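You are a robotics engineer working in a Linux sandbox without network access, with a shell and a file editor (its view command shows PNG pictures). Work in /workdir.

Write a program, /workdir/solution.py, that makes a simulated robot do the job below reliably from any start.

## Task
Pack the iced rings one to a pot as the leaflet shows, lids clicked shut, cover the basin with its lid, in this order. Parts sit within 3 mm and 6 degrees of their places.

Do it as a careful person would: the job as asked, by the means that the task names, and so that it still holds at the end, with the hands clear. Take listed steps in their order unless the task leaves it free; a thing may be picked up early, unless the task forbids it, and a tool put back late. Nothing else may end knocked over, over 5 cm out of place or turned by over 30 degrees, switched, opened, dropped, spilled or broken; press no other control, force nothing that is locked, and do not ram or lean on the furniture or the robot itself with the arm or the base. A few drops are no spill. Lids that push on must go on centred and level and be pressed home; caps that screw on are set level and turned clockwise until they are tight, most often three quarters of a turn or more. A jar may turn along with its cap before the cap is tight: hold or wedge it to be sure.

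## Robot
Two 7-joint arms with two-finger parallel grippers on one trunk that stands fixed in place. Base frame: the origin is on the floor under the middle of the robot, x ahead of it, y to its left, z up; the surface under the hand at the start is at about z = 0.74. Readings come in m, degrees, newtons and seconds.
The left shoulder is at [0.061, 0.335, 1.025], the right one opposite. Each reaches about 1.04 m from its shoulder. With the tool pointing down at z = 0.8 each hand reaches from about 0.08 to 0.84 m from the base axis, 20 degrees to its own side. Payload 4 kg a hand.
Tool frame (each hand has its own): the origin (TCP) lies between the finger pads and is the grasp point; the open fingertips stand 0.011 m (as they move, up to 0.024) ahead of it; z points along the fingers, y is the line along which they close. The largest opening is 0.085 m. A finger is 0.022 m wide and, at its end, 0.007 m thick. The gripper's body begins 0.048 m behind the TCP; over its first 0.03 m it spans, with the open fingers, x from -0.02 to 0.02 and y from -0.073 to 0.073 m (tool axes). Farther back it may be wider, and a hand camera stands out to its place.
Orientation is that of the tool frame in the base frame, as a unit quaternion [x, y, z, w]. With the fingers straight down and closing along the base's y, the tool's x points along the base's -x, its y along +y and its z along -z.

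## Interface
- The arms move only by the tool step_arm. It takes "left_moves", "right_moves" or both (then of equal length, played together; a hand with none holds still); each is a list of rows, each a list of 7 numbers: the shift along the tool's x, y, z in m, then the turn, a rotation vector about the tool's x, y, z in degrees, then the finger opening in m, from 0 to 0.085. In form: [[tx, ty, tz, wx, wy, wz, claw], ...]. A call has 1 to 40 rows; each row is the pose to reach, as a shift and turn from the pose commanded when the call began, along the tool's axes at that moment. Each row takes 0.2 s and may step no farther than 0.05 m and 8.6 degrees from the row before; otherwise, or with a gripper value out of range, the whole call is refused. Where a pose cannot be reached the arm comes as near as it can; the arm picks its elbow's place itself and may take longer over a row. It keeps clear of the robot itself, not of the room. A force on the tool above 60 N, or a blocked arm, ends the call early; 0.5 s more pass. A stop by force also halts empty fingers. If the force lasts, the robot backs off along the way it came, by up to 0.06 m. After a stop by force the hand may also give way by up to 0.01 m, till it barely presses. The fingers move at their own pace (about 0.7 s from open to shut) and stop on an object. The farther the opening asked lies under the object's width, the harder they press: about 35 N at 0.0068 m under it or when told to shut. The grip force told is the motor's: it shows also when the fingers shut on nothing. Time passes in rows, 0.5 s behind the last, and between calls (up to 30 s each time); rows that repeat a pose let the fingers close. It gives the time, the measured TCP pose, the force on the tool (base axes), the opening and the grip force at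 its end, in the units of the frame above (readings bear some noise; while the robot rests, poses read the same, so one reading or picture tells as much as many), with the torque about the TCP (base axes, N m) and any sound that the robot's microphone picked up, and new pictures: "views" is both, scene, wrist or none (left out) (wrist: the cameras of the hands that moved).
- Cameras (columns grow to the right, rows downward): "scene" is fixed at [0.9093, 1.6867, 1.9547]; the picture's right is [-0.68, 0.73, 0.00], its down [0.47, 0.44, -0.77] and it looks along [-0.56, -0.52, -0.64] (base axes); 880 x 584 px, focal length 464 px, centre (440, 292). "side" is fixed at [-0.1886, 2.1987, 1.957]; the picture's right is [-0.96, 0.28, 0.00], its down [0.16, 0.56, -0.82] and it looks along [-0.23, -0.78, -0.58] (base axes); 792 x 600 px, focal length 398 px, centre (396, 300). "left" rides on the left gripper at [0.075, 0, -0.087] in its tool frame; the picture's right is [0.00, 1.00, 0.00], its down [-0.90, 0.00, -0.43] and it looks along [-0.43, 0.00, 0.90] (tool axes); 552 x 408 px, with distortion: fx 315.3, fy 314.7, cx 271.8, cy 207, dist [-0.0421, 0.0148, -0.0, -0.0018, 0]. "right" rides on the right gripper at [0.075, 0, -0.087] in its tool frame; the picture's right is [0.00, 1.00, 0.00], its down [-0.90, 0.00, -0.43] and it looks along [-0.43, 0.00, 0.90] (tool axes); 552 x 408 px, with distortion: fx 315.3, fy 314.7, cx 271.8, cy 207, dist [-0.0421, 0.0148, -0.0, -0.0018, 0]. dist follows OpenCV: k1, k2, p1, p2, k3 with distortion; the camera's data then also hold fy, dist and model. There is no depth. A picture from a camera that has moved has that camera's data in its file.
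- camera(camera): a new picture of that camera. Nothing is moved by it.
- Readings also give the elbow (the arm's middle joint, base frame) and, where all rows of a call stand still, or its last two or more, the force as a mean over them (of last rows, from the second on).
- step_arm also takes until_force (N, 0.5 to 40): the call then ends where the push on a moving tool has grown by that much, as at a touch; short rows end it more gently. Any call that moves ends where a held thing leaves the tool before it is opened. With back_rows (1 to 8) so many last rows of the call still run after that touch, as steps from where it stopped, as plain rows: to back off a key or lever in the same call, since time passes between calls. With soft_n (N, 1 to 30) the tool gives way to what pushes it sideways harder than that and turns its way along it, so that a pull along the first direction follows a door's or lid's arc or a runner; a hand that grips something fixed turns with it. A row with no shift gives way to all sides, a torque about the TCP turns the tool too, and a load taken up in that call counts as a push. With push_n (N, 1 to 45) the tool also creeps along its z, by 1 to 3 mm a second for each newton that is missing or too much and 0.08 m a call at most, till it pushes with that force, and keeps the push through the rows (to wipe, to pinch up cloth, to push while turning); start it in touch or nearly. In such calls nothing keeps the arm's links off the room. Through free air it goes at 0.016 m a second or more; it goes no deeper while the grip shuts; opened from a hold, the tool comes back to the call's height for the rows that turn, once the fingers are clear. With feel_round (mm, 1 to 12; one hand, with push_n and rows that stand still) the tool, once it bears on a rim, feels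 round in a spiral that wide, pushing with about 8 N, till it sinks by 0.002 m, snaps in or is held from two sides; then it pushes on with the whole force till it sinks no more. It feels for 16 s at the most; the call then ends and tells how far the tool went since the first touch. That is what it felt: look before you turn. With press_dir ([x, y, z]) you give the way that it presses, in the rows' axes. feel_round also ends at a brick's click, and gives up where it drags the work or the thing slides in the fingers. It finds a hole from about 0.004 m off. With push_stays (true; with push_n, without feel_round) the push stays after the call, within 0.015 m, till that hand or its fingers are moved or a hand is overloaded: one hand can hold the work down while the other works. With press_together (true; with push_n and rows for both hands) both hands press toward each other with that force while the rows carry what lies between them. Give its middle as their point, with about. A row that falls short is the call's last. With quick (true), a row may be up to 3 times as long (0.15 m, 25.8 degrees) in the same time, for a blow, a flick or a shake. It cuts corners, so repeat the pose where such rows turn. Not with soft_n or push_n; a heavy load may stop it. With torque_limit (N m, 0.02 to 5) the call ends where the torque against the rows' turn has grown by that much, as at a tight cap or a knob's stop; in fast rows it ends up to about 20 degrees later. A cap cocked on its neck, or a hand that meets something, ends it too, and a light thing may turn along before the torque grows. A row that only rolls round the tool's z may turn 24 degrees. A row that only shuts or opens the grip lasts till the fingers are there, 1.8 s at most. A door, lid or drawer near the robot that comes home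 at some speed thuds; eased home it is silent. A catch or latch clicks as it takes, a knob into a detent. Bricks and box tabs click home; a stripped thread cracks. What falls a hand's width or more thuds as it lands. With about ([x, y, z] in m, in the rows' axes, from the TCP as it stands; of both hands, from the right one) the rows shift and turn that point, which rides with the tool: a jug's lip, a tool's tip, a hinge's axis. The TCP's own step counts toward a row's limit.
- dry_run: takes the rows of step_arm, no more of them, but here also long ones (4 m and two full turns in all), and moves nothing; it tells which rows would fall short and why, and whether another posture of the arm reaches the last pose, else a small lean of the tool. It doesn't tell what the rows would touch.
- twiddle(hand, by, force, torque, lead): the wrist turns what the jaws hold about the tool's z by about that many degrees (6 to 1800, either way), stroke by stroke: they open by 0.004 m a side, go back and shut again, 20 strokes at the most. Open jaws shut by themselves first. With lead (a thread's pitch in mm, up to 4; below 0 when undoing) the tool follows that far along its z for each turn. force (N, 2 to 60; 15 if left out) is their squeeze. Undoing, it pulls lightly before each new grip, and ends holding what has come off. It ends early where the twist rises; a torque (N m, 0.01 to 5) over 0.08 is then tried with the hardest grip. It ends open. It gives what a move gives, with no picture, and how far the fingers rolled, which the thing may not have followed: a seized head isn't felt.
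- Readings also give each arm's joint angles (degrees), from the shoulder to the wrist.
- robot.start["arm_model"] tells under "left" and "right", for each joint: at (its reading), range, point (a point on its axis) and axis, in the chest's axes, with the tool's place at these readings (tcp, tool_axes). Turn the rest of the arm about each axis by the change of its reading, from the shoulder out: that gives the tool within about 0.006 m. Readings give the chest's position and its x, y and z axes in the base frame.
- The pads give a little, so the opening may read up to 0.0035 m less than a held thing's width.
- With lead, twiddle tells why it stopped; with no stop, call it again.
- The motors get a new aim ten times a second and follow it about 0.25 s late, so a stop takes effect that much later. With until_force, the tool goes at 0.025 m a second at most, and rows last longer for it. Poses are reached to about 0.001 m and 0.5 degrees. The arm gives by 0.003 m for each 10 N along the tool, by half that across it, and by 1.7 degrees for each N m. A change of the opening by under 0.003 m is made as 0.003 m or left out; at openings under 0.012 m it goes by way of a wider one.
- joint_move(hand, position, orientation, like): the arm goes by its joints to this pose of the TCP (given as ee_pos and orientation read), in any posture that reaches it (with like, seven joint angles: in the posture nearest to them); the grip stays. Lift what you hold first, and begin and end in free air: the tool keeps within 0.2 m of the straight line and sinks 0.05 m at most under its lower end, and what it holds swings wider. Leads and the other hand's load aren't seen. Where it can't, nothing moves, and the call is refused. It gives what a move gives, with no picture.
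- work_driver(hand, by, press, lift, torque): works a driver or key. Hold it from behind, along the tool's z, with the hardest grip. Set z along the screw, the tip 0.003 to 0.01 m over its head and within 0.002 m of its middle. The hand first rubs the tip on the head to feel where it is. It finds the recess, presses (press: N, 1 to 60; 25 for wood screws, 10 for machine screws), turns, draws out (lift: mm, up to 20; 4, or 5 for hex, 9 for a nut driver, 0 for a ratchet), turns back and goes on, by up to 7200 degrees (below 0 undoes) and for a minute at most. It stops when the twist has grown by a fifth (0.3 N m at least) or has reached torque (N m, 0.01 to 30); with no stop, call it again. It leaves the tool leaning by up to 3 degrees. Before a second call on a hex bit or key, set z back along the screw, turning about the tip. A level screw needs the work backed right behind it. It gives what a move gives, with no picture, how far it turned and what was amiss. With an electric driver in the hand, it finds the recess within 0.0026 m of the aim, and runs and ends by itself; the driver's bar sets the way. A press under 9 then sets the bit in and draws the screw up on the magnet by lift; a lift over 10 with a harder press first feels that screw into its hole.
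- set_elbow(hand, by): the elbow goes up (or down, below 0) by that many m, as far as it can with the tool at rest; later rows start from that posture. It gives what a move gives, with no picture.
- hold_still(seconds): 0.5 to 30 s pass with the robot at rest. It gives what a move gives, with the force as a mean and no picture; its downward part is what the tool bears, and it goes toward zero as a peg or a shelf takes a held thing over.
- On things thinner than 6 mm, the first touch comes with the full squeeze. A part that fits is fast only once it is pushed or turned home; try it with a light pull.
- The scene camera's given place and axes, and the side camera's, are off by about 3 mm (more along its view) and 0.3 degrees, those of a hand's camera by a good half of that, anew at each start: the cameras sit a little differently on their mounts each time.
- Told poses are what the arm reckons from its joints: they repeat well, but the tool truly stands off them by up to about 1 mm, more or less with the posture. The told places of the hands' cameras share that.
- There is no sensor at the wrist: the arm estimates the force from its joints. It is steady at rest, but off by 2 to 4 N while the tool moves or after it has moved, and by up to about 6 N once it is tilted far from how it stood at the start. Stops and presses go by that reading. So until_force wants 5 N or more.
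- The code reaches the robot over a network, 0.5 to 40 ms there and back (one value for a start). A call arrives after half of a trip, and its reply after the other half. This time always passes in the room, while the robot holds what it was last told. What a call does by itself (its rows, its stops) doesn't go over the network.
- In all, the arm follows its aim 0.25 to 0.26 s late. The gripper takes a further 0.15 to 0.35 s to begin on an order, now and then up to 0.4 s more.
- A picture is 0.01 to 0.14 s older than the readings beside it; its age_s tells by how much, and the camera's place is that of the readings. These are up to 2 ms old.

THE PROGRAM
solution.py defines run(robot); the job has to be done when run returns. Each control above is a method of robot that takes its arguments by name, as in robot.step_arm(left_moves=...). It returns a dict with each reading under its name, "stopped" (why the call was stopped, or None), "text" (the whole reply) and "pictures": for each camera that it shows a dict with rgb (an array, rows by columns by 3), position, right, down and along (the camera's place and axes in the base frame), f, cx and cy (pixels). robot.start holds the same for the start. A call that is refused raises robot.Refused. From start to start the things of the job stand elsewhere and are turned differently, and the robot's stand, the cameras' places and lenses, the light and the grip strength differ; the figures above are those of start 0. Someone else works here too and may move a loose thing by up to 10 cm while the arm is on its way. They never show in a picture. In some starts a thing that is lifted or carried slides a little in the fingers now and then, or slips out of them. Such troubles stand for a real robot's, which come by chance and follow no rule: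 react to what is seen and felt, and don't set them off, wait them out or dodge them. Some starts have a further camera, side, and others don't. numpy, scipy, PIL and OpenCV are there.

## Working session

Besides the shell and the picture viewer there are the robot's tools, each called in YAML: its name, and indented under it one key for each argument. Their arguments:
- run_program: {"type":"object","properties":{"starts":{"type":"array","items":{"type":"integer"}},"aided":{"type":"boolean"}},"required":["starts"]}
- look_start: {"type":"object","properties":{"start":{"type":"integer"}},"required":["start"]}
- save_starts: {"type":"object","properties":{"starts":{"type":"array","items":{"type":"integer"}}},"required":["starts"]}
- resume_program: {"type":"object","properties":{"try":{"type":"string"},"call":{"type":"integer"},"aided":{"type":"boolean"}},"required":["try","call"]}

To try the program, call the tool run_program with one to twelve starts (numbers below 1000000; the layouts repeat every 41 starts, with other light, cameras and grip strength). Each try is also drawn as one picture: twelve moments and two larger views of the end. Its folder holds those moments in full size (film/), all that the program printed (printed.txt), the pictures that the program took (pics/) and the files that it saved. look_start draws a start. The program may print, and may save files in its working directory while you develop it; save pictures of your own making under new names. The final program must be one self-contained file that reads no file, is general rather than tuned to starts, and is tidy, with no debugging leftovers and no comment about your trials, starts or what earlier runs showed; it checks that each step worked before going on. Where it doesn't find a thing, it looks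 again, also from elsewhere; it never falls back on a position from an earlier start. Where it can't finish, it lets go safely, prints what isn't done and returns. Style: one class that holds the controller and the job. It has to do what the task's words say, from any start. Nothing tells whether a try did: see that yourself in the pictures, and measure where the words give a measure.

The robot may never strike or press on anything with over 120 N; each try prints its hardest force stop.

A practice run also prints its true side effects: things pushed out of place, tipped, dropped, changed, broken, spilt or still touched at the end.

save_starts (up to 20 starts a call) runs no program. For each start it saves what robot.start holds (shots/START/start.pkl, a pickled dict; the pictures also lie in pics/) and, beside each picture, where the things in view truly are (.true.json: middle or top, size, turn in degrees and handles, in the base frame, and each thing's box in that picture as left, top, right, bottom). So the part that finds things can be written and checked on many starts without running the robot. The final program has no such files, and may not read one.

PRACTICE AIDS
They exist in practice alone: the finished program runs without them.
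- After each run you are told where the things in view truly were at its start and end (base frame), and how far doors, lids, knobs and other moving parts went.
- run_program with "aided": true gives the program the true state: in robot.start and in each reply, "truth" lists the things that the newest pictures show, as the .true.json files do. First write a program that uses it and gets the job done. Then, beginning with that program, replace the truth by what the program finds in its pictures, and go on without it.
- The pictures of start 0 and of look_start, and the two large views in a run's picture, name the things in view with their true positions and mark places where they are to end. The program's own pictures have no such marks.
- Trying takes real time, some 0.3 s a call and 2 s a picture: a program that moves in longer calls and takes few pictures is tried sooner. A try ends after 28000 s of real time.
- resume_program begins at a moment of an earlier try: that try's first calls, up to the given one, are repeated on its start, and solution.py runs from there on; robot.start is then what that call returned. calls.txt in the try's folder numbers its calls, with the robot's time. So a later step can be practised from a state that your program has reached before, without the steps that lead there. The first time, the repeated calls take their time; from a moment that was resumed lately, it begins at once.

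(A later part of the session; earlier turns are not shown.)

run_program:
  starts: [304,310,311,312,313,314,315,316,317,318,319,320]
  aided: true

```text
start 304: the program ran to its end; ended at 1272 s after 441 calls; force stops 0; side effects: none; picture: runs/048_start304/film.png
truly, at the start (base frame, m): filling board middle [0.672, 0.032, 0.748], turned -92.0 degrees; biscuit pot middle [0.418, -0.192, 0.756], turned -90.0 degrees; iced ring middle [0.635, 0.409, 0.75], turned 5.0 degrees; biscuit pot middle [0.395, -0.304, 0.756], turned -19.0 degrees; iced ring middle [0.585, 0.3, 0.75], turned 55.0 degrees; biscuit pot middle [0.419, -0.389, 0.756], turned 49.0 degrees; iced ring middle [0.64, 0.357, 0.75], turned 105.0 degrees; biscuit pot middle [0.497, -0.192, 0.756], turned -90.0 degrees; iced ring middle [0.57, 0.455, 0.75], turned 155.0 degrees; biscuit pot middle [0.498, -0.278, 0.756], turned -90.0 degrees; iced ring middle [0.645, 0.305, 0.75], turned -155.0 degrees; biscuit pot middle [0.498, -0.364, 0.756], turned -90.0 degrees; iced ring middle [0.575, 0.403, 0.75], turned -105.0 degrees; flavour sign middle [0.719, -0.277, 0.774], turned -90.0 degrees; pot lid middle [0.576, -0.192, 0.752], turned -90.0 degrees; pot lid middle [0.577, -0.278, 0.752], turned -90.0 degrees
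truly, at the end (base frame, m): filling board middle [0.672, 0.032, 0.748], turned -92.0 degrees; biscuit pot middle [0.625, 0.113, 0.759], turned -122.0 degrees; iced ring middle [0.621, 0.034, 0.758], turned 7.0 degrees; biscuit pot middle [0.618, -0.046, 0.759], turned -64.0 degrees; iced ring middle [0.702, 0.029, 0.758], turned 52.0 degrees; biscuit pot middle [0.622, 0.034, 0.759], turned 96.0 degrees; iced ring middle [0.624, 0.113, 0.758], turned 76.0 degrees; biscuit pot middle [0.706, 0.111, 0.759], turned -72.0 degrees; iced ring middle [0.699, -0.05, 0.758], turned 82.0 degrees; biscuit pot middle [0.702, 0.03, 0.759], turned -92.0 degrees; iced ring middle [0.705, 0.112, 0.758], turned -127.0 degrees; biscuit pot middle [0.699, -0.05, 0.759], turned -82.0 degrees; iced ring middle [0.618, -0.046, 0.758], turned -140.0 degrees; flavour sign middle [0.75, 0.029, 0.777], turned -92.0 degrees; pot lid middle [0.702, 0.03, 0.775], turned -93.0 degrees; pot lid middle [0.622, 0.034, 0.774], turned -90.0 degrees
shut pot 1: the lid is not where it was
shut pot 6: the load has left the fingers
The job is done.

start 310: the program ran to its end; ended at 1202 s after 413 calls; force stops 0; side effects: none; picture: runs/048_start310/film.png
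truly, at the start (base frame, m): filling board middle [0.777, 0.121, 0.748], turned -89.0 degrees; biscuit pot middle [0.509, -0.105, 0.756], turned -87.0 degrees; iced ring middle [0.606, 0.507, 0.75], turned 105.0 degrees; biscuit pot middle [0.513, -0.191, 0.756], turned -87.0 degrees; iced ring middle [0.722, 0.475, 0.75], turned 155.0 degrees; biscuit pot middle [0.518, -0.277, 0.756], turned -87.0 degrees; iced ring middle [0.656, 0.52, 0.75], turned -155.0 degrees; biscuit pot middle [0.588, -0.101, 0.756], turned -87.0 degrees; iced ring middle [0.571, 0.435, 0.75], turned -105.0 degrees; biscuit pot middle [0.592, -0.187, 0.756], turned -87.0 degrees; iced ring middle [0.707, 0.533, 0.75], turned -55.0 degrees; biscuit pot middle [0.597, -0.272, 0.756], turned -87.0 degrees; iced ring middle [0.621, 0.449, 0.75], turned -5.0 degrees; flavour sign middle [0.813, -0.175, 0.774], turned -87.0 degrees; pot lid middle [0.667, -0.096, 0.752], turned -87.0 degrees; pot lid middle [0.671, -0.182, 0.752], turned -87.0 degrees
truly, at the end (base frame, m): filling board middle [0.777, 0.121, 0.748], turned -89.0 degrees; biscuit pot middle [0.806, 0.122, 0.759], turned -86.0 degrees; iced ring middle [0.727, 0.119, 0.758], turned 27.0 degrees; biscuit pot middle [0.807, 0.041, 0.759], turned -75.0 degrees; iced ring middle [0.806, 0.122, 0.758], turned 146.0 degrees; biscuit pot middle [0.725, 0.199, 0.759], turned -56.0 degrees; iced ring middle [0.724, 0.2, 0.758], turned 133.0 degrees; biscuit pot middle [0.804, 0.203, 0.759], turned -55.0 degrees; iced ring middle [0.807, 0.041, 0.758], turned -116.0 degrees; biscuit pot middle [0.729, 0.04, 0.759], turned -75.0 degrees; iced ring middle [0.805, 0.202, 0.758], turned -107.0 degrees; biscuit pot middle [0.727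, 0.12, 0.759], turned -38.0 degrees; iced ring middle [0.728, 0.039, 0.758], turned 3.0 degrees; flavour sign middle [0.854, 0.123, 0.777], turned -89.0 degrees; pot lid middle [0.807, 0.041, 0.775], turned -86.0 degrees; pot lid middle [0.805, 0.122, 0.775], turned -66.0 degrees
set pot 1: the pot is not where it was
The job is done.

start 311: the program ran to its end; ended at 1500 s after 518 calls; force stops 0; side effects: none; picture: runs/048_start311/film.png
truly, at the start (base frame, m): filling board middle [0.675, 0.026, 0.748], turned -88.0 degrees; biscuit pot middle [0.418, -0.191, 0.756], turned -87.0 degrees; iced ring middle [0.57, 0.425, 0.75], turned 4.0 degrees; biscuit pot middle [0.423, -0.277, 0.756], turned -87.0 degrees; iced ring middle [0.518, 0.317, 0.75], turned 54.0 degrees; biscuit pot middle [0.428, -0.363, 0.756], turned -87.0 degrees; iced ring middle [0.574, 0.373, 0.75], turned 104.0 degrees; biscuit pot middle [0.497, -0.187, 0.756], turned -87.0 degrees; iced ring middle [0.506, 0.472, 0.75], turned 154.0 degrees; biscuit pot middle [0.502, -0.273, 0.756], turned -87.0 degrees; iced ring middle [0.578, 0.321, 0.75], turned -156.0 degrees; biscuit pot middle [0.507, -0.359, 0.756], turned -87.0 degrees; iced ring middle [0.51, 0.42, 0.75], turned -106.0 degrees; flavour sign middle [0.722, -0.26, 0.774], turned -87.0 degrees; pot lid middle [0.576, -0.183, 0.752], turned -87.0 degrees; pot lid middle [0.581, -0.268, 0.752], turned -87.0 degrees
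truly, at the end (base frame, m): filling board middle [0.675, 0.026, 0.748], turned -88.0 degrees; biscuit pot middle [0.622, 0.104, 0.759], turned -113.0 degrees; iced ring middle [0.624, 0.025, 0.758], turned 6.0 degrees; biscuit pot middle [0.625, 0.026, 0.759], turned -70.0 degrees; iced ring middle [0.705, 0.028, 0.758], turned 55.0 degrees; biscuit pot middle [0.627, -0.055, 0.759], turned -65.0 degrees; iced ring middle [0.622, 0.104, 0.758], turned 78.0 degrees; biscuit pot middle [0.705, 0.027, 0.759], turned -42.0 degrees; iced ring middle [0.707, -0.053, 0.758], turned 107.0 degrees; biscuit pot middle [0.702, 0.108, 0.759], turned -45.0 degrees; iced ring middle [0.701, 0.107, 0.758], turned -115.0 degrees; biscuit pot middle [0.707, -0.053, 0.759], turned -85.0 degrees; iced ring middle [0.627, -0.055, 0.758], turned -143.0 degrees; flavour sign middle [0.753, 0.029, 0.777], turned -88.0 degrees; pot lid middle [0.707, -0.053, 0.774], turned -85.0 degrees; pot lid middle [0.702, 0.108, 0.774], turned -65.0 degrees
set pot 1: the load has left the fingers
set pot 1: the load has left the fingers
The job is done.

start 312: the program ran to its end; ended at 1211 s after 417 calls; force stops 0; side effects: none; picture: runs/048_start312/film.png
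truly, at the start (base frame, m): filling board middle [0.715, 0.035, 0.748], turned -90.0 degrees; biscuit pot middle [0.464, -0.211, 0.756], turned -89.0 degrees; iced ring middle [0.659, 0.33, 0.75], turned -175.0 degrees; biscuit pot middle [0.466, -0.297, 0.756], turned -89.0 degrees; iced ring middle [0.71, 0.438, 0.75], turned -125.0 degrees; biscuit pot middle [0.453, -0.394, 0.756], turned 125.0 degrees; iced ring middle [0.655, 0.382, 0.75], turned -75.0 degrees; biscuit pot middle [0.543, -0.21, 0.756], turned -89.0 degrees; iced ring middle [0.723, 0.283, 0.75], turned -25.0 degrees; biscuit pot middle [0.545, -0.296, 0.756], turned -89.0 degrees; iced ring middle [0.651, 0.434, 0.75], turned 25.0 degrees; biscuit pot middle [0.547, -0.382, 0.756], turned -89.0 degrees; iced ring middle [0.719, 0.335, 0.75], turned 75.0 degrees; flavour sign middle [0.766, -0.291, 0.774], turned -89.0 degrees; pot lid middle [0.622, -0.208, 0.752], turned -89.0 degrees; pot lid middle [0.624, -0.294, 0.752], turned -89.0 degrees
truly, at the end (base frame, m): filling board middle [0.715, 0.035, 0.748], turned -90.0 degrees; biscuit pot middle [0.665, 0.115, 0.759], turned -100.0 degrees; iced ring middle [0.665, 0.036, 0.758], turned 156.0 degrees; biscuit pot middle [0.666, -0.044, 0.759], turned -70.0 degrees; iced ring middle [0.745, 0.036, 0.758], turned 153.0 degrees; biscuit pot middle [0.666, 0.035, 0.759], turned 164.0 degrees; iced ring middle [0.665, 0.115, 0.758], turned -96.0 degrees; biscuit pot middle [0.745, 0.035, 0.759], turned -69.0 degrees; iced ring middle [0.744, -0.045, 0.758], turned -9.0 degrees; biscuit pot middle [0.744, -0.045, 0.759], turned -68.0 degrees; iced ring middle [0.745, 0.116, 0.758], turned -34.0 degrees; biscuit pot middle [0.745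, 0.116, 0.759], turned -49.0 degrees; iced ring middle [0.666, -0.045, 0.758], turned 36.0 degrees; flavour sign middle [0.793, 0.035, 0.777], turned -90.0 degrees; pot lid middle [0.744, -0.045, 0.774], turned -98.0 degrees; pot lid middle [0.745, 0.035, 0.775], turned -59.0 degrees
shut pot 5: the load has left the fingers
The job is done.

start 313: the program ran to its end; ended at 1198 s after 415 calls; force stops 0; side effects: none; picture: runs/048_start313/film.png
truly, at the start (base frame, m): filling board middle [0.62, 0.075, 0.748], turned -93.0 degrees; biscuit pot middle [0.376, -0.149, 0.756], turned -87.0 degrees; iced ring middle [0.525, 0.498, 0.75], turned 47.0 degrees; biscuit pot middle [0.381, -0.234, 0.756], turned -87.0 degrees; iced ring middle [0.559, 0.383, 0.75], turned 97.0 degrees; biscuit pot middle [0.386, -0.32, 0.756], turned -87.0 degrees; iced ring middle [0.563, 0.463, 0.75], turned 147.0 degrees; biscuit pot middle [0.455, -0.144, 0.756], turned -87.0 degrees; iced ring middle [0.446, 0.49, 0.75], turned -163.0 degrees; biscuit pot middle [0.46, -0.23, 0.756], turned -87.0 degrees; iced ring middle [0.601, 0.427, 0.75], turned -113.0 degrees; biscuit pot middle [0.471, -0.337, 0.756], turned -75.0 degrees; iced ring middle [0.484, 0.455, 0.75], turned -63.0 degrees; flavour sign middle [0.68, -0.217, 0.774], turned -87.0 degrees; pot lid middle [0.534, -0.139, 0.752], turned -87.0 degrees; pot lid middle [0.539, -0.225, 0.752], turned -87.0 degrees
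truly, at the end (base frame, m): filling board middle [0.62, 0.075, 0.748], turned -93.0 degrees; biscuit pot middle [0.573, 0.157, 0.759], turned -70.0 degrees; iced ring middle [0.57, 0.076, 0.758], turned 17.0 degrees; biscuit pot middle [0.57, 0.077, 0.759], turned 1.0 degrees; iced ring middle [0.65, 0.073, 0.758], turned 142.0 degrees; biscuit pot middle [0.566, -0.004, 0.759], turned 20.0 degrees; iced ring middle [0.573, 0.157, 0.758], turned 112.0 degrees; biscuit pot middle [0.654, 0.153, 0.759], turned -99.0 degrees; iced ring middle [0.645, -0.006, 0.758], turned -140.0 degrees; biscuit pot middle [0.65, 0.072, 0.759], turned -39.0 degrees; iced ring middle [0.654, 0.153, 0.758], turned -107.0 degrees; biscuit pot middle [0.645, -0.007, 0.759], turned -7.0 degrees; iced ring middle [0.565, -0.004, 0.758], turned -138.0 degrees; flavour sign middle [0.697, 0.071, 0.777], turned -93.0 degrees; pot lid middle [0.645, -0.007, 0.775], turned -90.0 degrees; pot lid middle [0.65, 0.072, 0.774], turned -59.0 degrees
The job is done.

start 314: the program ran to its end; ended at 1193 s after 409 calls; force stops 0; side effects: none; picture: runs/048_start314/film.png
truly, at the start (base frame, m): filling board middle [0.73, -0.076, 0.748], turned -90.0 degrees; biscuit pot middle [0.465, -0.29, 0.756], turned -87.0 degrees; iced ring middle [0.644, 0.254, 0.75], turned -85.0 degrees; biscuit pot middle [0.457, -0.38, 0.756], turned 178.0 degrees; iced ring middle [0.535, 0.305, 0.75], turned -35.0 degrees; biscuit pot middle [0.473, -0.462, 0.756], turned -87.0 degrees; iced ring middle [0.592, 0.249, 0.75], turned 15.0 degrees; biscuit pot middle [0.544, -0.287, 0.756], turned -87.0 degrees; iced ring middle [0.691, 0.318, 0.75], turned 65.0 degrees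; biscuit pot middle [0.548, -0.372, 0.756], turned -87.0 degrees; iced ring middle [0.54, 0.245, 0.75], turned 115.0 degrees; biscuit pot middle [0.552, -0.458, 0.756], turned -87.0 degrees; iced ring middle [0.639, 0.313, 0.75], turned 165.0 degrees; flavour sign middle [0.769, -0.363, 0.774], turned -87.0 degrees; pot lid middle [0.623, -0.283, 0.752], turned -87.0 degrees; pot lid middle [0.627, -0.369, 0.752], turned -87.0 degrees
truly, at the end (base frame, m): filling board middle [0.73, -0.076, 0.748], turned -90.0 degrees; biscuit pot middle [0.679, -0.155, 0.759], turned -117.0 degrees; iced ring middle [0.679, -0.075, 0.758], turned -76.0 degrees; biscuit pot middle [0.679, -0.075, 0.759], turned -112.0 degrees; iced ring middle [0.759, -0.076, 0.758], turned -83.0 degrees; biscuit pot middle [0.68, 0.004, 0.759], turned -37.0 degrees; iced ring middle [0.68, 0.004, 0.758], turned 23.0 degrees; biscuit pot middle [0.76, -0.076, 0.759], turned -78.0 degrees; iced ring middle [0.758, -0.157, 0.758], turned 7.0 degrees; biscuit pot middle [0.759, -0.157, 0.759], turned -77.0 degrees; iced ring middle [0.76, 0.004, 0.758], turned 104.0 degrees; biscuit pot middle [0.761, 0.005, 0.759], turned -49.0 degrees; iced ring middle [0.679, -0.155, 0.758], turned 71.0 degrees; flavour sign middle [0.808, -0.076, 0.777], turned -91.0 degrees; pot lid middle [0.68, 0.004, 0.774], turned -88.0 degrees; pot lid middle [0.76, -0.076, 0.775], turned -68.0 degrees
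The job is done.

start 315: the program ran to its end; ended at 1240 s after 424 calls; force stops 0; side effects: none; picture: runs/048_start315/film.png
truly, at the start (base frame, m): filling board middle [0.723, 0.073, 0.748], turned -94.0 degrees; biscuit pot middle [0.446, -0.148, 0.756], turned -13.0 degrees; iced ring middle [0.679, 0.48, 0.75], turned 26.0 degrees; biscuit pot middle [0.474, -0.245, 0.756], turned -88.0 degrees; iced ring middle [0.671, 0.36, 0.75], turned 76.0 degrees; biscuit pot middle [0.465, -0.354, 0.756], turned 45.0 degrees; iced ring middle [0.702, 0.433, 0.75], turned 126.0 degrees; biscuit pot middle [0.538, -0.166, 0.756], turned 62.0 degrees; iced ring middle [0.603, 0.501, 0.75], turned 176.0 degrees; biscuit pot middle [0.553, -0.243, 0.756], turned -88.0 degrees; iced ring middle [0.725, 0.386, 0.75], turned -134.0 degrees; biscuit pot middle [0.556, -0.329, 0.756], turned -88.0 degrees; iced ring middle [0.625, 0.454, 0.75], turned -84.0 degrees; flavour sign middle [0.774, -0.236, 0.774], turned -88.0 degrees; pot lid middle [0.63, -0.154, 0.752], turned -88.0 degrees; pot lid middle [0.632, -0.24, 0.752], turned -88.0 degrees
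truly, at the end (base frame, m): filling board middle [0.723, 0.074, 0.748], turned -94.0 degrees; biscuit pot middle [0.678, 0.157, 0.759], turned -7.0 degrees; iced ring middle [0.673, 0.077, 0.758], turned 19.0 degrees; biscuit pot middle [0.673, 0.077, 0.759], turned -34.0 degrees; iced ring middle [0.753, 0.073, 0.758], turned 133.0 degrees; biscuit pot middle [0.668, -0.004, 0.759], turned 72.0 degrees; iced ring middle [0.677, 0.157, 0.758], turned 122.0 degrees; biscuit pot middle [0.758, 0.151, 0.759], turned 78.0 degrees; biscuit pot middle [0.754, 0.072, 0.759], turned -72.0 degrees; iced ring middle [0.758, 0.151, 0.758], turned -108.0 degrees; biscuit pot middle [0.748, -0.009, 0.759], turned -62.0 degrees; iced ring middle [0.667, -0.003, 0.758], turned -138.0 degrees; flavour sign middle [0.801, 0.069, 0.777], turned -94.0 degrees; pot lid middle [0.748, -0.009, 0.774], turned -93.0 degrees; pot lid middle [0.757, 0.151, 0.775], turned -62.0 degrees; pot lid middle [0.672, 0.077, 0.775], turned 117.0 degrees
set the sign up: the sign is not where it was
The job is done.

start 316: the program ran to its end; ended at 1183 s after 405 calls; force stops 0; side effects: none; picture: runs/048_start316/film.png
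truly, at the start (base frame, m): filling board middle [0.719, -0.011, 0.748], turned -89.0 degrees; biscuit pot middle [0.48, -0.228, 0.756], turned -96.0 degrees; iced ring middle [0.548, 0.357, 0.75], turned 79.0 degrees; biscuit pot middle [0.448, -0.302, 0.756], turned 106.0 degrees; iced ring middle [0.639, 0.278, 0.75], turned 129.0 degrees; biscuit pot middle [0.451, -0.424, 0.756], turned -145.0 degrees; iced ring middle [0.599, 0.347, 0.75], turned 179.0 degrees; biscuit pot middle [0.559, -0.237, 0.756], turned -96.0 degrees; iced ring middle [0.486, 0.307, 0.75], turned -131.0 degrees; biscuit pot middle [0.55, -0.322, 0.756], turned -96.0 degrees; iced ring middle [0.65, 0.337, 0.75], turned -81.0 degrees; biscuit pot middle [0.541, -0.408, 0.756], turned -96.0 degrees; iced ring middle [0.537, 0.298, 0.75], turned -31.0 degrees; flavour sign middle [0.769, -0.346, 0.774], turned -96.0 degrees; pot lid middle [0.637, -0.245, 0.752], turned -96.0 degrees; pot lid middle [0.628, -0.331, 0.752], turned -96.0 degrees
truly, at the end (base frame, m): filling board middle [0.719, -0.011, 0.748], turned -89.0 degrees; biscuit pot middle [0.667, 0.067, 0.759], turned -75.0 degrees; iced ring middle [0.668, -0.012, 0.758], turned 14.0 degrees; biscuit pot middle [0.67, -0.092, 0.759], turned 148.0 degrees; iced ring middle [0.748, -0.01, 0.758], turned 135.0 degrees; biscuit pot middle [0.669, -0.011, 0.759], turned -144.0 degrees; iced ring middle [0.667, 0.068, 0.758], turned 105.0 degrees; biscuit pot middle [0.748, 0.069, 0.759], turned -75.0 degrees; iced ring middle [0.75, -0.091, 0.758], turned -134.0 degrees; biscuit pot middle [0.75, -0.09, 0.759], turned -75.0 degrees; iced ring middle [0.747, 0.07, 0.758], turned -110.0 degrees; biscuit pot middle [0.748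, -0.01, 0.759], turned -65.0 degrees; iced ring middle [0.67, -0.092, 0.758], turned -9.0 degrees; flavour sign middle [0.796, -0.008, 0.777], turned -89.0 degrees; pot lid middle [0.75, -0.09, 0.775], turned -106.0 degrees; pot lid middle [0.747, -0.011, 0.775], turned -66.0 degrees
The job is done.

start 317: the program ran to its end; ended at 1362 s after 465 calls; force stops 0; side effects: none; picture: runs/048_start317/film.png
truly, at the start (base frame, m): filling board middle [0.617, 0.075, 0.748], turned -89.0 degrees; biscuit pot middle [0.383, -0.153, 0.756], turned -91.0 degrees; iced ring middle [0.567, 0.44, 0.75], turned 1.0 degrees; biscuit pot middle [0.382, -0.239, 0.756], turned -91.0 degrees; iced ring middle [0.508, 0.335, 0.75], turned 51.0 degrees; biscuit pot middle [0.381, -0.325, 0.756], turned -91.0 degrees; iced ring middle [0.568, 0.388, 0.75], turned 101.0 degrees; biscuit pot middle [0.462, -0.154, 0.756], turned -91.0 degrees; iced ring middle [0.506, 0.491, 0.75], turned 151.0 degrees; biscuit pot middle [0.461, -0.24, 0.756], turned -91.0 degrees; iced ring middle [0.568, 0.336, 0.75], turned -159.0 degrees; biscuit pot middle [0.46, -0.326, 0.756], turned -91.0 degrees; iced ring middle [0.507, 0.439, 0.75], turned -109.0 degrees; flavour sign middle [0.682, -0.243, 0.774], turned -91.0 degrees; pot lid middle [0.541, -0.155, 0.752], turned -91.0 degrees; pot lid middle [0.54, -0.241, 0.752], turned -91.0 degrees
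truly, at the end (base frame, m): filling board middle [0.617, 0.075, 0.748], turned -89.0 degrees; biscuit pot middle [0.565, 0.154, 0.759], turned -79.0 degrees; iced ring middle [0.567, 0.074, 0.758], turned -73.0 degrees; biscuit pot middle [0.568, 0.073, 0.759], turned 1.0 degrees; iced ring middle [0.648, 0.076, 0.758], turned 82.0 degrees; biscuit pot middle [0.57, -0.007, 0.759], turned 11.0 degrees; iced ring middle [0.565, 0.154, 0.758], turned 86.0 degrees; biscuit pot middle [0.645, 0.156, 0.759], turned -51.0 degrees; iced ring middle [0.649, -0.005, 0.758], turned 82.0 degrees; biscuit pot middle [0.648, 0.076, 0.759], turned -99.0 degrees; iced ring middle [0.645, 0.155, 0.758], turned -124.0 degrees; biscuit pot middle [0.648, -0.004, 0.759], turned -60.0 degrees; iced ring middle [0.569, -0.006, 0.758], turned -143.0 degrees; flavour sign middle [0.696, 0.077, 0.777], turned -89.0 degrees; pot lid middle [0.648, -0.004, 0.774], turned -90.0 degrees; pot lid middle [0.648, 0.076, 0.775], turned -70.0 degrees
fill pot 3: something is in the way at the ring
fill pot 3: something is in the way at the ring
The job is done.

start 318: the program ran to its end; ended at 1138 s after 390 calls; force stops 0; side effects: none; picture: runs/048_start318/film.png
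truly, at the start (base frame, m): filling board middle [0.771, 0.054, 0.748], turned -93.0 degrees; biscuit pot middle [0.536, -0.201, 0.756], turned -96.0 degrees; iced ring middle [0.701, 0.4, 0.75], turned -48.0 degrees; biscuit pot middle [0.528, -0.287, 0.756], turned -96.0 degrees; iced ring middle [0.584, 0.376, 0.75], turned 2.0 degrees; biscuit pot middle [0.519, -0.372, 0.756], turned -96.0 degrees; iced ring middle [0.662, 0.365, 0.75], turned 52.0 degrees; biscuit pot middle [0.615, -0.209, 0.756], turned -96.0 degrees; iced ring middle [0.701, 0.479, 0.75], turned 102.0 degrees; biscuit pot middle [0.606, -0.294, 0.756], turned -96.0 degrees; iced ring middle [0.623, 0.331, 0.75], turned 152.0 degrees; biscuit pot middle [0.598, -0.38, 0.756], turned -96.0 degrees; iced ring middle [0.662, 0.445, 0.75], turned -158.0 degrees; flavour sign middle [0.826, -0.316, 0.774], turned -96.0 degrees; pot lid middle [0.693, -0.217, 0.752], turned -96.0 degrees; pot lid middle [0.685, -0.302, 0.752], turned -96.0 degrees
truly, at the end (base frame, m): filling board middle [0.771, 0.054, 0.748], turned -93.0 degrees; biscuit pot middle [0.797, -0.027, 0.759], turned -89.0 degrees; iced ring middle [0.719, 0.056, 0.758], turned -65.0 degrees; biscuit pot middle [0.8, 0.053, 0.759], turned -78.0 degrees; iced ring middle [0.8, 0.053, 0.758], turned -81.0 degrees; biscuit pot middle [0.72, 0.056, 0.759], turned -68.0 degrees; iced ring middle [0.724, 0.136, 0.758], turned 49.0 degrees; biscuit pot middle [0.804, 0.132, 0.759], turned -77.0 degrees; biscuit pot middle [0.725, 0.136, 0.759], turned -59.0 degrees; iced ring middle [0.804, 0.133, 0.758], turned 127.0 degrees; biscuit pot middle [0.718, -0.023, 0.759], turned -73.0 degrees; flavour sign middle [0.849, 0.051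, 0.777], turned -93.0 degrees; pot lid middle [0.797, -0.028, 0.775], turned -88.0 degrees; pot lid middle [0.8, 0.053, 0.775], turned -69.0 degrees; pot lid middle [0.725, 0.136, 0.774], turned -88.0 degrees; pot lid middle [0.717, -0.023, 0.775], turned -133.0 degrees
The job is done.

start 319: the program ran to its end; ended at 1194 s after 407 calls; force stops 0; side effects: none; picture: runs/048_start319/film.png
truly, at the start (base frame, m): filling board middle [0.665, 0.041, 0.748], turned -91.0 degrees; biscuit pot middle [0.397, -0.216, 0.756], turned 130.0 degrees; iced ring middle [0.652, 0.392, 0.75], turned -87.0 degrees; biscuit pot middle [0.412, -0.316, 0.756], turned 128.0 degrees; iced ring middle [0.544, 0.446, 0.75], turned -37.0 degrees; biscuit pot middle [0.441, -0.389, 0.756], turned -82.0 degrees; iced ring middle [0.6, 0.389, 0.75], turned 13.0 degrees; biscuit pot middle [0.496, -0.208, 0.756], turned -82.0 degrees; iced ring middle [0.7, 0.455, 0.75], turned 63.0 degrees; biscuit pot middle [0.508, -0.293, 0.756], turned -82.0 degrees; iced ring middle [0.548, 0.386, 0.75], turned 113.0 degrees; biscuit pot middle [0.519, -0.378, 0.756], turned -82.0 degrees; iced ring middle [0.648, 0.452, 0.75], turned 163.0 degrees; flavour sign middle [0.727, -0.263, 0.774], turned -82.0 degrees; pot lid middle [0.574, -0.197, 0.752], turned -82.0 degrees; pot lid middle [0.586, -0.282, 0.752], turned -82.0 degrees
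truly, at the end (base frame, m): filling board middle [0.665, 0.041, 0.748], turned -91.0 degrees; biscuit pot middle [0.614, -0.039, 0.759], turned 159.0 degrees; iced ring middle [0.613, 0.043, 0.758], turned -76.0 degrees; biscuit pot middle [0.614, 0.042, 0.759], turned -172.0 degrees; iced ring middle [0.695, 0.041, 0.758], turned -89.0 degrees; biscuit pot middle [0.617, 0.121, 0.759], turned -62.0 degrees; iced ring middle [0.616, 0.122, 0.758], turned 31.0 degrees; biscuit pot middle [0.696, 0.04, 0.759], turned -82.0 degrees; iced ring middle [0.693, -0.038, 0.758], turned 16.0 degrees; biscuit pot middle [0.693, -0.039, 0.759], turned -82.0 degrees; iced ring middle [0.697, 0.121, 0.758], turned 115.0 degrees; biscuit pot middle [0.697, 0.121, 0.759], turned -34.0 degrees; iced ring middle [0.614, -0.038, 0.758], turned 76.0 degrees; flavour sign middle [0.743, 0.04, 0.777], turned -91.0 degrees; pot lid middle [0.617, 0.121, 0.774], turned -85.0 degrees; pot lid middle [0.695, 0.04, 0.775], turned -68.0 degrees
The job is done.

start 320: the program ran to its end; ended at 1237 s after 434 calls; force stops 0; side effects: none; picture: runs/048_start320/film.png
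truly, at the start (base frame, m): filling board middle [0.773, 0.05, 0.748], turned -86.0 degrees; biscuit pot middle [0.531, -0.16, 0.756], turned -89.0 degrees; iced ring middle [0.58, 0.435, 0.75], turned 163.0 degrees; biscuit pot middle [0.533, -0.246, 0.756], turned -89.0 degrees; iced ring middle [0.668, 0.517, 0.75], turned -147.0 degrees; biscuit pot middle [0.518, -0.344, 0.756], turned 176.0 degrees; iced ring middle [0.595, 0.484, 0.75], turned -97.0 degrees; biscuit pot middle [0.612, -0.166, 0.756], turned -71.0 degrees; iced ring middle [0.622, 0.367, 0.75], turned -47.0 degrees; biscuit pot middle [0.612, -0.244, 0.756], turned -89.0 degrees; iced ring middle [0.611, 0.534, 0.75], turned 3.0 degrees; biscuit pot middle [0.614, -0.33, 0.756], turned -89.0 degrees; iced ring middle [0.638, 0.417, 0.75], turned 53.0 degrees; flavour sign middle [0.833, -0.239, 0.774], turned -89.0 degrees; pot lid middle [0.689, -0.156, 0.752], turned -89.0 degrees; pot lid middle [0.691, -0.242, 0.752], turned -89.0 degrees
truly, at the end (base frame, m): filling board middle [0.773, 0.05, 0.748], turned -86.0 degrees; biscuit pot middle [0.797, 0.133, 0.759], turned -75.0 degrees; iced ring middle [0.723, 0.046, 0.758], turned 157.0 degrees; biscuit pot middle [0.718, 0.127, 0.759], turned -65.0 degrees; iced ring middle [0.802, 0.053, 0.758], turned 152.0 degrees; biscuit pot middle [0.723, 0.046, 0.759], turned -149.0 degrees; iced ring middle [0.717, 0.127, 0.758], turned -88.0 degrees; biscuit pot middle [0.729, -0.033, 0.759], turned -66.0 degrees; iced ring middle [0.808, -0.028, 0.758], turned 8.0 degrees; biscuit pot middle [0.803, 0.052, 0.759], turned -75.0 degrees; iced ring middle [0.797, 0.133, 0.758], turned -118.0 degrees; biscuit pot middle [0.809, -0.028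, 0.759], turned -60.0 degrees; iced ring middle [0.729, -0.033, 0.758], turned 9.0 degrees; flavour sign middle [0.85, 0.056, 0.777], turned -86.0 degrees; pot lid middle [0.802, 0.053, 0.775], turned -95.0 degrees; pot lid middle [0.723, 0.046, 0.775], turned -94.0 degrees
The job is done.
```

```bash
cd /workdir; grep -h "     colour" runs/048*/log.txt | python3 -c "
import sys,numpy as np,collections
d=collections.defaultdict(list)
for l in sys.stdin:
    _,c,a,b=l.split(); d[c].append((float(a),float(b)))
for c,x in d.items(): x=np.array(x); print(c,len(x),x.min(0),x.max(0))"; python3 dev/t_fin.py '048*'; python3 dev/t_jolt.py '048*' | tail -12; grep -h "     fit" runs/048*/log.txt | python3 -c "
import sys,numpy as np,collections
d=collections.defaultdict(list)
for l in sys.stdin:
    p=l.split(); d[p[1],p[2]].append((p[3]=='ok',float(p[5])))
for c,x in sorted(d.items()): x=np.array(x); print(c,len(x),'NO',int((1-x[:,0]).sum()),np.percentile(x[:,1],[0,5,25,50]).round(2))"
```

```text
pink 56 [ 0.366 -0.584] [ 0.498 -0.261]
plain 67 [-0.3    0.469] [-0.178  0.69 ]
green 63 [-0.152 -0.69 ] [ 0.037 -0.434]
white 60 [ 0.124 -0.713] [ 0.257 -0.295]
blue 12 [-0.354 -1.831] [-0.264 -1.668]
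start319 5 [-1.   1.  -1.   0.6 -2.   1.6  0.6 -0.1  1.6 -1.4]
72
ring-pot [-0.36  0.1 ] [0.54 0.69] [1.   1.41 1.41 1.41 1.41]
pot-well [-0.12 -0.03] [0.73 0.69] [1.02 1.23 1.38 1.59 2.09]
ring-well [-0.48  0.07] [0.66 0.74] [1.01 1.26 1.59 1.96 2.55]
err rp [0.04 0.04] [0.5  0.55] [0.59 0.89 1.13 1.3  1.67]
err rw [0.14 0.01] [0.64 0.62] [0.68 1.09 1.29 1.81 2.12]
048_start313 5 ring [0. 1.] pot [-1.  0.] | press ring [ 0. -1.] pot [ 0. -1.] F [1.7, -3.2, 1.2] e -0.3  0.4  0.1 ('37', '36') ---  ok sup 1.00 [-0.5  0.   0. ] 
048_start314 3 ring [-1.  1.] pot [0. 0.] | press ring [ 0. -1.] pot [0. 0.] F [0.4, -2.6, 2.7] e -0.6 -0.1 -0.2 ('10', '36') ---  ok sup 1.00 [ 0.1 -0.   0. ] 
048_start314 6 ring [1. 0.] pot [ 1. -1.] | press ring [-2.  0.] pot [-1.  1.] F [0.7, -0.5, 2.6] e  0.5 -0.5  0.2 ('19', '36') ---  ok sup 0.98 [-0.   0.2  0. ] 
048_start315 5 ring [-1.  0.] pot [0. 1.] | press ring [0. 0.] pot [ 0. -1.] F [-0.7, -1.0, 2.5] e  0.3 -0.2 -0.2 ('37', '36') ---  ok sup 1.00 [-0.2 -0.2  0. ] 
048_start316 1 ring [0. 1.] pot [1. 0.] | press ring [0. 0.] pot [0. 0.] F [-3.2, -0.6, -0.1] e 0.3 0.4 0.1 ('32', '36') ---  ok sup 1.00 [-0.6 -0.3  0. ] 
048_start316 5 ring [-1.  1.] pot [0. 0.] | press ring [ 0. -1.] pot [-1.  0.] F [-2.7, -0.4, -1.5] e -0.2  0.1  0.3 ('31', '36') ---  ok sup 1.00 [-0.6 -0.6  0. ] 
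048_start317 2 ring [1. 0.] pot [0. 1.] | press ring [0. 0.] pot [ 0. -1.] F [0.2, -2.8, 2.0] e -0.1  0.5 -0.1 ('32', '36') ---  ok sup 1.00 [-0.6 -0.2  0. ] err [0.3 0.7] top 0.795 tilt 1
048_start317 5 ring [0. 0.] pot [0. 0.] | press ring [0. 0.] pot [-1. -1.] F [1.7, -2.0, 1.8] e -0.4  0.1 -0.  ('42', '37') ---  ok sup 1.00 [-1.  -0.1  0. ] 
048_start318 5 ring [0. 0.] pot [0. 1.] | press ring [-1.  0.] pot [ 0. -1.] F [-1.9, 0.6, 1.1] e -0.3 -0.   0.4 ('28', '36') ---  ok sup 1.00 [-0.4 -0.4  0. ] 
048_start319 6 ring [0. 0.] pot [0. 0.] | press ring [0. 0.] pot [ 1. -1.] F [-1.6, 1.1, 3.1] e  0.2 -0.4  0.2 ('30', '48') ---  ok sup 0.65 [1.5 0.4 0. ] 
69 0.11594202898550725 0.17391304347826086 1.1594202898550725 0.014492753623188406
(array([ 6,  5,  9, 25, 12,  4,  2,  1,  1,  0,  0]), array([-2, -1,  0,  1,  2,  3,  4,  5,  6,  7,  8,  9]))Traceback (most recent call last):
  File "<string>", line 5, in <module>
    p=l.split(); d[p[1],p[2]].append((p[3]=='ok',float(p[5])))
                                                 ~~~~~^^^^^^
ValueError: could not convert string to float: 'sh'
```

```bash
cd /workdir; awk '/===== fill pot 3/,/===== shut pot 1/' runs/048_start317/log.txt | cut -c1-210 | grep -v "unfold\|notice\|colour\|   view" | head -70; grep -h "plan .* ring" runs/04[4-8]*/log.txt | awk '{for(i=1;i<=NF;i++) if($i=="clear") print int($(i+1)+100)-100, $(i-1)}' | sort -n | uniq -c | head -40
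```

```text
===== fill pot 3 701
 631.3 l park>travel n23 p [0.4598 0.4    1.0899] y0 pi10 e [-0.2  0.  -0.1] 0.2 F [0.1, -1.3, 0.3] w 0.0468 0.1 q [11  6 25 94 -5 72 15] ey 0.33 
   plan left ring [0.506 0.49 ] yaw 100 pitch 30 clear -1.7 tilt 0 spin 100 z 0.751 t 0.3
 639.7 l set_ring>bring>carry>fetch>travel n24 p [0.5071 0.4854 0.8481] y100 pi30 e [ 0.5 -0.9  0.1] 0.3 F [-0.4, -0.2, 1.5] w 0.0468 0.2 q [  16   41   26  100   18   46 -108] ey 0.26 
   plan left ring [0.506 0.495] yaw 100 pitch 30 clear -1.7 tilt 0 spin 100 z 0.751 t 0.2
 641.8 l set_ring>bring>carry>fetch>travel n5 p [0.5075 0.4908 0.8481] y100 pi30 e [ 0.7 -0.3  0.1] 0.3 F [0.3, -1.4, 0.5] w 0.0468 0.1 q [  16   41   26  100   18   46 -108] ey 0.26 
 646.3 l set_ring>bring>carry>fetch>take>lower n18 p [0.5071 0.491  0.7952] y100 pi30 e [0.5 0.2 0. ] 0.3 F [0.0, -0.1, 1.6] w 0.0468 0.0 q [  16   47   26  102   17   39 -110] ey 0.25 
     fit RING take ok sup 0.98 sh 1.00 [0.5058 0.495  0.751 ] y-0.0 d [-0.   0.1  0. ] err [-2.2  0. ] top 0.758 tilt 0
 648.8 l set_ring>bring>carry>fetch>take>seize>lower n11 p [0.5075 0.4907 0.7753] y100 pi30 e [ 0.9 -0.2  3.1] 0.3 F [-1.3, -0.2, -1.0] w 0.0468 0.0 q [  15   49   25  102   18   38 -112] ey 0.25 ["stopped in r
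!!!! RuntimeError('something is in the way at the ring')
 650.3 l recover n3 p [0.5075 0.4907 0.7754] y100 pi30 e [0.  0.  0.1] 0.1 F [-1.3, -0.3, -0.9] w 0.0568 0.0 q [  15   49   25  102   18   38 -112] ey 0.25 
 652.3 l recover>travel n7 p [0.5071 0.4902 0.8483] y100 pi30 e [-0.4 -0.5  0.3] 0.1 F [0.1, 0.8, 0.0] w 0.0568 0.0 q [  16   41   26  100   18   47 -108] ey 0.26 
 657.6 l park>travel n24 p [0.4598 0.4002 1.0905] y-0 pi10 e [-0.2  0.2  0.5] 0.2 F [-0.1, -0.7, 1.0] w 0.0568 0.0 q [-15   6  -4  93  -1  72  12] ey 0.35 
 667.7 r set_ring>bring>inspect>look>travel n19 p [ 0.6458 -0.0042  0.8473] y30 pi40 e [-0.5 -0.4 -0.7] 0.5 F [2.1, -1.9, 1.7] w 0.0848 0.1 q [  60   52   52  102 -105   34   86] ey -0.04 
     fit BOARD still_there ok sup 1.00 sh 0.61 [0.618  0.0753 0.757 ] y1.6 d [2.2 0.1 0. ] err [1.  0.3] top 0.757 tilt 0
     fit POT see_pot ok sup 0.77 sh 1.00 [ 0.6499 -0.0035  0.772 ] y1.6 d [ 0.1 -0.2  0. ] err [0.9 0.5] top 0.772 tilt 0
     fit RING_IN_POT seated NO sup 0.00 sh 1.00 [ 0.6517 -0.0028  0.7585] y1.6 d [1.8 0.7 0. ] 
 671.4 r set_ring>bring>round_up>gather>find_again>find>overlook>travel>engage>park>travel n14 p [0.5792 0.0001 1.05  ] y25 pi10 e [-0.8  0.1  0. ] 0.3 F [1.4, -0.9, -0.6] w 0.0848 0.1 q [ 61  48  73  58 -49  9
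 678.2 l set_ring>bring>round_up>gather>find_again>find>overlook>travel n8 p [0.4587 0.4127 1.1074] y0 pi26 e [-0.1  0.3 -0.3] 0.3 F [-1.1, 0.5, -0.2] w 0.0851 0.1 q [-19  -4  -2 105  -9  55  21] ey 0.32 
     fit BASIN spot ok sup 0.98 sh 1.00 [0.5349 0.4172 0.7958] y91.5 d [-1.1  0.3 -0.6] 
 682.1 l set_ring>bring>round_up>gather>overlook>travel n13 p [0.4807 0.4168 0.8985] y0 pi26 e [ 0.6 -0.4 -0.1] 0.2 F [0.6, -0.5, 1.6] w 0.0851 0.0 q [-23  16  -7 128 -24  13  38] ey 0.38 
 685.5 l set_ring>bring>round_up>park>travel n12 p [0.46   0.3994 1.0896] y-0 pi10 e [ 0.  -0.6 -0.4] 0.4 F [0.6, 0.5, 0.0] w 0.0851 0.0 q [-9  6  4 93 -3 71 13] ey 0.34 
   plan left ring [0.505 0.495] yaw 100 pitch 30 clear -1.7 tilt 0 spin 100 z 0.751 t 0.3
 692.9 l set_ring>bring>carry>fetch>travel n24 p [0.5053 0.4922 0.8485] y100 pi30 e [-0.6  1.6  0.5] 0.3 F [0.5, -0.5, 1.1] w 0.0473 0.2 q [  16   41   26  100   19   46 -108] ey 0.26 
 697.5 l set_ring>bring>carry>fetch>take>lower n18 p [0.5038 0.4923 0.7955] y100 pi30 e [-0.3  1.2  0.3] 0.4 F [1.1, -0.3, 1.1] w 0.0473 0.1 q [  16   47   26  102   18   39 -111] ey 0.25 
     fit RING take ok sup 0.96 sh 1.00 [0.5034 0.4952 0.751 ] y-0.0 d [-0. -0.  0.] err [-1.6 -0.8] top 0.758 tilt 0
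 700.0 l set_ring>bring>carry>fetch>take>seize>lower n11 p [0.5042 0.4912 0.7756] y100 pi30 e [0.1 0.2 3.4] 0.6 F [0.5, -1.1, 1.8] w 0.0473 0.1 q [  15   49   26  102   17   38 -111] ey 0.25 ["stopped in row 9 
!!!! RuntimeError('something is in the way at the ring')
 701.5 l recover n3 p [0.5041 0.4911 0.7756] y100 pi30 e [-0.1 -0.1  0. ] 0.0 F [-0.7, -0.3, 0.1] w 0.0571 0.0 q [  15   49   26  102   17   38 -111] ey 0.25 
 703.5 l recover>travel n7 p [0.504  0.4915 0.8472] y100 pi30 e [-0.2  0.3 -0.8] 0.2 F [0.4, 0.2, 0.4] w 0.0571 0.1 q [  16   41   27  100   17   46 -107] ey 0.26 
 709.0 l park>travel n25 p [0.4581 0.3997 1.0894] y-0 pi10 e [-1.9 -0.3 -0.6] 0.3 F [1.9, -0.1, 0.1] w 0.0571 0.0 q [-7  5  5 94 -3 71 13] ey 0.34 
 719.4 r set_ring>bring>inspect>look>travel n19 p [ 0.6501 -0.004   0.8475] y30 pi40 e [ 0.2 -0.5 -0.5] 0.3 F [1.0, -1.0, 1.2] w 0.0848 0.0 q [  60   52   52  101 -104   34   84] ey -0.04 
     fit BOARD still_there ok sup 0.94 sh 0.60 [0.618  0.0753 0.757 ] y1.6 d [-0. -0.  0.] err [1.  0.3] top 0.757 tilt 0
     fit POT see_pot ok sup 0.79 sh 1.00 [ 0.6498 -0.0035  0.772 ] y1.6 d [-0. -0.  0.] err [0.8 0.5] top 0.772 tilt 0
     fit RING_IN_POT seated NO sup 0.00 sh 1.00 [ 0.6509 -0.004   0.7585] y1.6 d [ 1.1 -0.5  0. ] 
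 722.9 r set_ring>bring>round_up>gather>find_again>find>overlook>travel>engage>park>travel n13 p [ 0.5798 -0.0003  1.0497] y25 pi10 e [-0.2 -0.3 -0.3] 0.3 F [1.4, -1.7, -0.2] w 0.0848 0.0 q [ 60  46  69  58 -46
 729.4 l set_ring>bring>round_up>gather>find_again>find>overlook>travel n7 p [0.4595 0.4175 1.1082] y-0 pi25 e [0.3 0.3 0.5] 0.3 F [1.6, -0.8, 0.4] w 0.0851 0.2 q [-18  -4   0 104 -10  56  22] ey 0.33 
     fit BASIN spot ok sup 0.98 sh 1.00 [0.5329 0.4178 0.7953] y92.0 d [-0.4  0.6 -1.1] 
 733.7 l set_ring>bring>round_up>gather>overlook>travel n13 p [0.4773 0.4174 0.8989] y0 pi25 e [-0.9 -0.4  0.3] 0.5 F [0.4, -0.7, 1.3] w 0.0851 0.0 q [-22  16  -5 128 -25  14  40] ey 0.38 
 737.0 l set_ring>bring>round_up>trace>sight>park>travel n12 p [0.4604 0.3998 1.0897] y-0 pi10 e [ 0.4 -0.2 -0.3] 0.3 F [0.0, -1.0, 0.9] w 0.0851 0.1 q [-7  6  6 93 -3 71 13] ey 0.34 
 741.7 l set_ring>bring>round_up>trace>sight>overlook>travel n12 p [0.4546 0.4758 0.9131] y20 pi25 e [-0.2 -0.8  0. ] 0.5 F [-0.4, -0.9, 3.0] w 0.0851 0.1 q [-19  12   3 128  -5  15   6] ey 0.36 
 744.6 l set_ring>bring>round_up>trace>sight>overlook>travel n11 p [0.4993 0.4392 0.8479] y45 pi45 e [ 0.4  0.3 -0.1] 0.1 F [1.0, 0.4, 0.0] w 0.0851 0.0 q [ 42  40  46 138 -27 -19 -28] ey 0.15 
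 748.4 l set_ring>bring>round_up>trace>sight>overlook>travel n15 p [0.4752 0.4944 0.8477] y-0 pi12 e [-0.4 -0.4 -0.3] 0.3 F [0.0, -1.4, 1.6] w 0.0851 0.1 q [-41  29 -21 114  12  27  13] ey 0.47 
   SCAN 91 ring 1.88 [0.503 0.495 0.75 ] tilt 17 off 3 err [-0. -0. -0.] true tilt 0 t 8
 759.3 l set_ring>bring>round_up>trace>park>travel n15 p [0.4607 0.4001 1.0897] y0 pi10 e [ 0.7  0.1 -0.3] 0.2 F [0.7, -0.2, 2.4] w 0.0851 0.1 q [-36   7 -28  92   2  71   8] ey 0.36 
   plan left ring [0.503 0.495] yaw 50 pitch 0 clear -0.6 tilt 0 spin 50 z 0.750 t 0.1
 765.6 l set_ring>bring>round_up>retrieve>travel n15 p [0.502  0.4944 0.8483] y50 pi0 e [-0.6 -0.4  0.3] 0.1 F [-0.4, -0.4, 2.0] w 0.0473 0.0 q [-15  35   8  98  -6  48 -24] ey 0.4 
 771.5 l set_ring>bring>round_up>retrieve>seize>lower n26 p [0.5021 0.4949 0.7668] y50 pi-0 e [-0.5  0.1 -0.2] 0.3 F [-0.3, -0.5, 1.7] w 0.0473 0.1 q [-16  43   7 101  -8  36 -22] ey 0.41 
 773.0 l set_ring>bring>round_up>retrieve>seize n3 p [0.5021 0.4949 0.767 ] y50 pi-0 e [-0.3  0.1  0.1] 0.2 F [-0.3, -0.4, 1.9] w 0.0361 6.8 q [-16  43   7 101  -8  36 -22] ey 0.41 
 774.8 l set_ring>bring>round_up>retrieve>rise n6 p [0.5014 0.495  0.7974] y50 pi-0 e [-0.9  0.1  0.4] 0.1 F [0.5, -0.6, 0.5] w 0.0361 6.2 q [-16  40   8 100  -8  41 -23] ey 0.41 
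 780.9 l set_ring>bring>round_up>retrieve>put_back>travel n28 p [0.5671 0.3354 0.8444] y-60 pi5 e [0.3 0.5 0.3] 0.1 F [-1.0, 0.3, 1.3] w 0.0356 6.9 q [-18  40 -23  92  14  48  50] ey 0.42 
 786.4 l set_ring>bring>round_up>retrieve>put_back>lower n24 p [0.567  0.3346 0.7701] y-60 pi5 e [ 0.2 -0.3  1. ] 0.1 F [0.3, -0.1, 4.5] w 0.0356 7.0 q [-16  47 -20  96  17  38  49] ey 0.42 
 787.8 l set_ring>bring>round_up>retrieve>put_back>release n4 p [0.5669 0.3346 0.7699] y-60 pi5 e [-0.1  0.  -0.2] 0.0 F [0.9, -0.3, 2.2] w 0.0473 0.1 q [-16  47 -20  96  17  38  49] ey 0.42 
 789.7 l set_ring>bring>round_up>retrieve>put_back>release>rise n7 p [0.5665 0.3347 0.8143] y-60 pi5 e [-0.5  0.1 -0.7] 0.0 F [-0.7, -0.9, 0.3] w 0.0473 0.0 q [-17  43 -22  94  15  44  50] ey 0.42 
 793.9 l set_ring>bring>round_up>park>travel n18 p [0.4591 0.4004 1.0898] y-0 pi10 e [-0.9  0.4 -0.2] 0.5 F [2.6, 0.1, -1.7] w 0.0473 0.1 q [-24   6 -13  93  -1  71  11] ey 0.35 
 797.9 l set_ring>bring>carry>fetch>gather>find_again>find>overlook>travel n7 p [0.4575 0.4178 1.1077] y0 pi25 e [ 0.2  0.  -0. ] 0.6 F [0.1, -1.2, 0.7] w 0.0851 0.1 q [-20  -4  -1 104  -9  56  22] ey 0.32 
     fit BASIN spot ok sup 0.96 sh 1.00 [0.5332 0.4174 0.7955] y92.0 d [ 0.3  1.1 -0.9] 
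 801.7 l set_ring>bring>carry>fetch>gather>overlook>travel n13 p [0.479  0.4169 0.8984] y0 pi25 e [ 0.6 -0.5 -0.2] 0.3 F [-1.1, -0.1, 1.9] w 0.0851 0.0 q [-23  16  -7 128 -23  13  38] ey 0.38 
   plan left ring [0.565 0.332] yaw -70 pitch 30 clear 0.4 tilt 0 spin -70 z 0.751 t 0.2
 806.4 l set_ring>bring>carry>fetch>travel n18 p [0.5634 0.335  0.848 ] y-70 pi30 e [-0.2 -0.5  0. ] 0.2 F [-1.5, -0.5, 1.3] w 0.0473 0.0 q [-40  45 -35  98  -9  40  92] ey 0.53 
 811.0 l set_ring>bring>carry>fetch>take>lower n18 p [0.5651 0.3369 0.7954] y-70 pi30 e [-0.  -0.3  0.2] 0.2 F [0.5, -2.2, 3.0] w 0.0473 0.1 q [-40  51 -34  99  -8  34  94] ey 0.54 
     fit RING take ok sup 1.00 sh 1.00 [0.5667 0.3327 0.751 ] y-0.0 d [ 0.2 -0.5  0. ] err [-1.3 -1.3] top 0.758 tilt 0
 813.8 l set_ring>bring>carry>fetch>take>seize>lower n11 p [0.5652 0.3363 0.7718] y-70 pi30 e [-0.1 -0.4 -0.4] 0.2 F [0.0, -0.8, 1.6] w 0.0473 0.1 q [-39  54 -33 100  -7  31  94] ey 0.55 
 815.3 l set_ring>bring>carry>fetch>take>seize n3 p [0.5652 0.3364 0.7719] y-70 pi30 e [-0.1 -0.1 -0.1] 0.1 F [0.1, -0.7, 1.9] w 0.0367 9.5 q [-39  54 -33 100  -7  31  94] ey 0.55 
 819.7 l set_ring>bring>carry>line_up>travel n19 p [0.5859 0.0324 0.8481] y-28 pi30 e [1.  0.5 1.2] 0.4 F [-1.4, 0.4, 0.3] w 0.0367 9.5 q [ 36  37   9 105 -30   9  26] ey 0.18 
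     fit BOARD still_there ok sup 1.00 sh 0.64 [0.6161 0.0736 0.757 ] y0.6 d [-1.9 -1.7  0. ] err [-0.9 -1.4] top 0.757 tilt 0
     fit POT see_pot ok sup 0.54 sh 1.00 [ 0.6462 -0.005   0.772 ] y0.6 d [-0.4  0.7  0. ] err [-2.8 -1. ] top 0.772 tilt 0
 821.8 l set_ring>bring>carry>line_up>travel n7 p [ 0.6427 -0.0033  0.8469] y-28 pi30 e [ 0.  -0.2  0. ] 0.4 F [-0.4, -0.7, 1.5] w 0.0367 9.2 q [ 40  44  16  91 -32  19  25] ey 0.15 
 825.4 l set_ring>bring>carry>line_up>lower n15 p [ 0.6431 -0.0036  0.8073] y-28 pi30 e [ 0.4 -0.5  0.4] 0.3 F [-1.0, 0.2, 2.4] w 0.0367 10.0 q [ 37  47  12  92 -33  14  27] ey 0.15 
     fit RING_IN_POT line_up ok sup 0.71 sh 0.82 [ 0.646  -0.0038  0.7864] y-28.3 d [-0.5  1.8  0. ] err [-2.   0.2] top 0.794 tilt 1
      2 -5 12
      2 -5 18
      1 -5 24
     22 -4 18
      1 -4 24
      1 -3 12
      1 -3 18
      7 -3 24
      2 -3 30
      1 -2 0
      3 -2 12
      4 -2 18
      1 -2 24
      3 -2 30
      1 -1 0
      6 -1 12
     10 -1 18
      3 -1 24
      1 -1 30
      1 0 12
      5 0 30
      1 0 36
      1 1 12
     16 1 36
      1 2 12
      1 2 18
      8 2 24
     41 2 36
      1 2 42
      3 3 12
     39 3 24
      1 3 36
     14 3 42
      6 4 12
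      6 4 18
      6 4 24
     46 4 42
      1 5 18
     24 5 42
```

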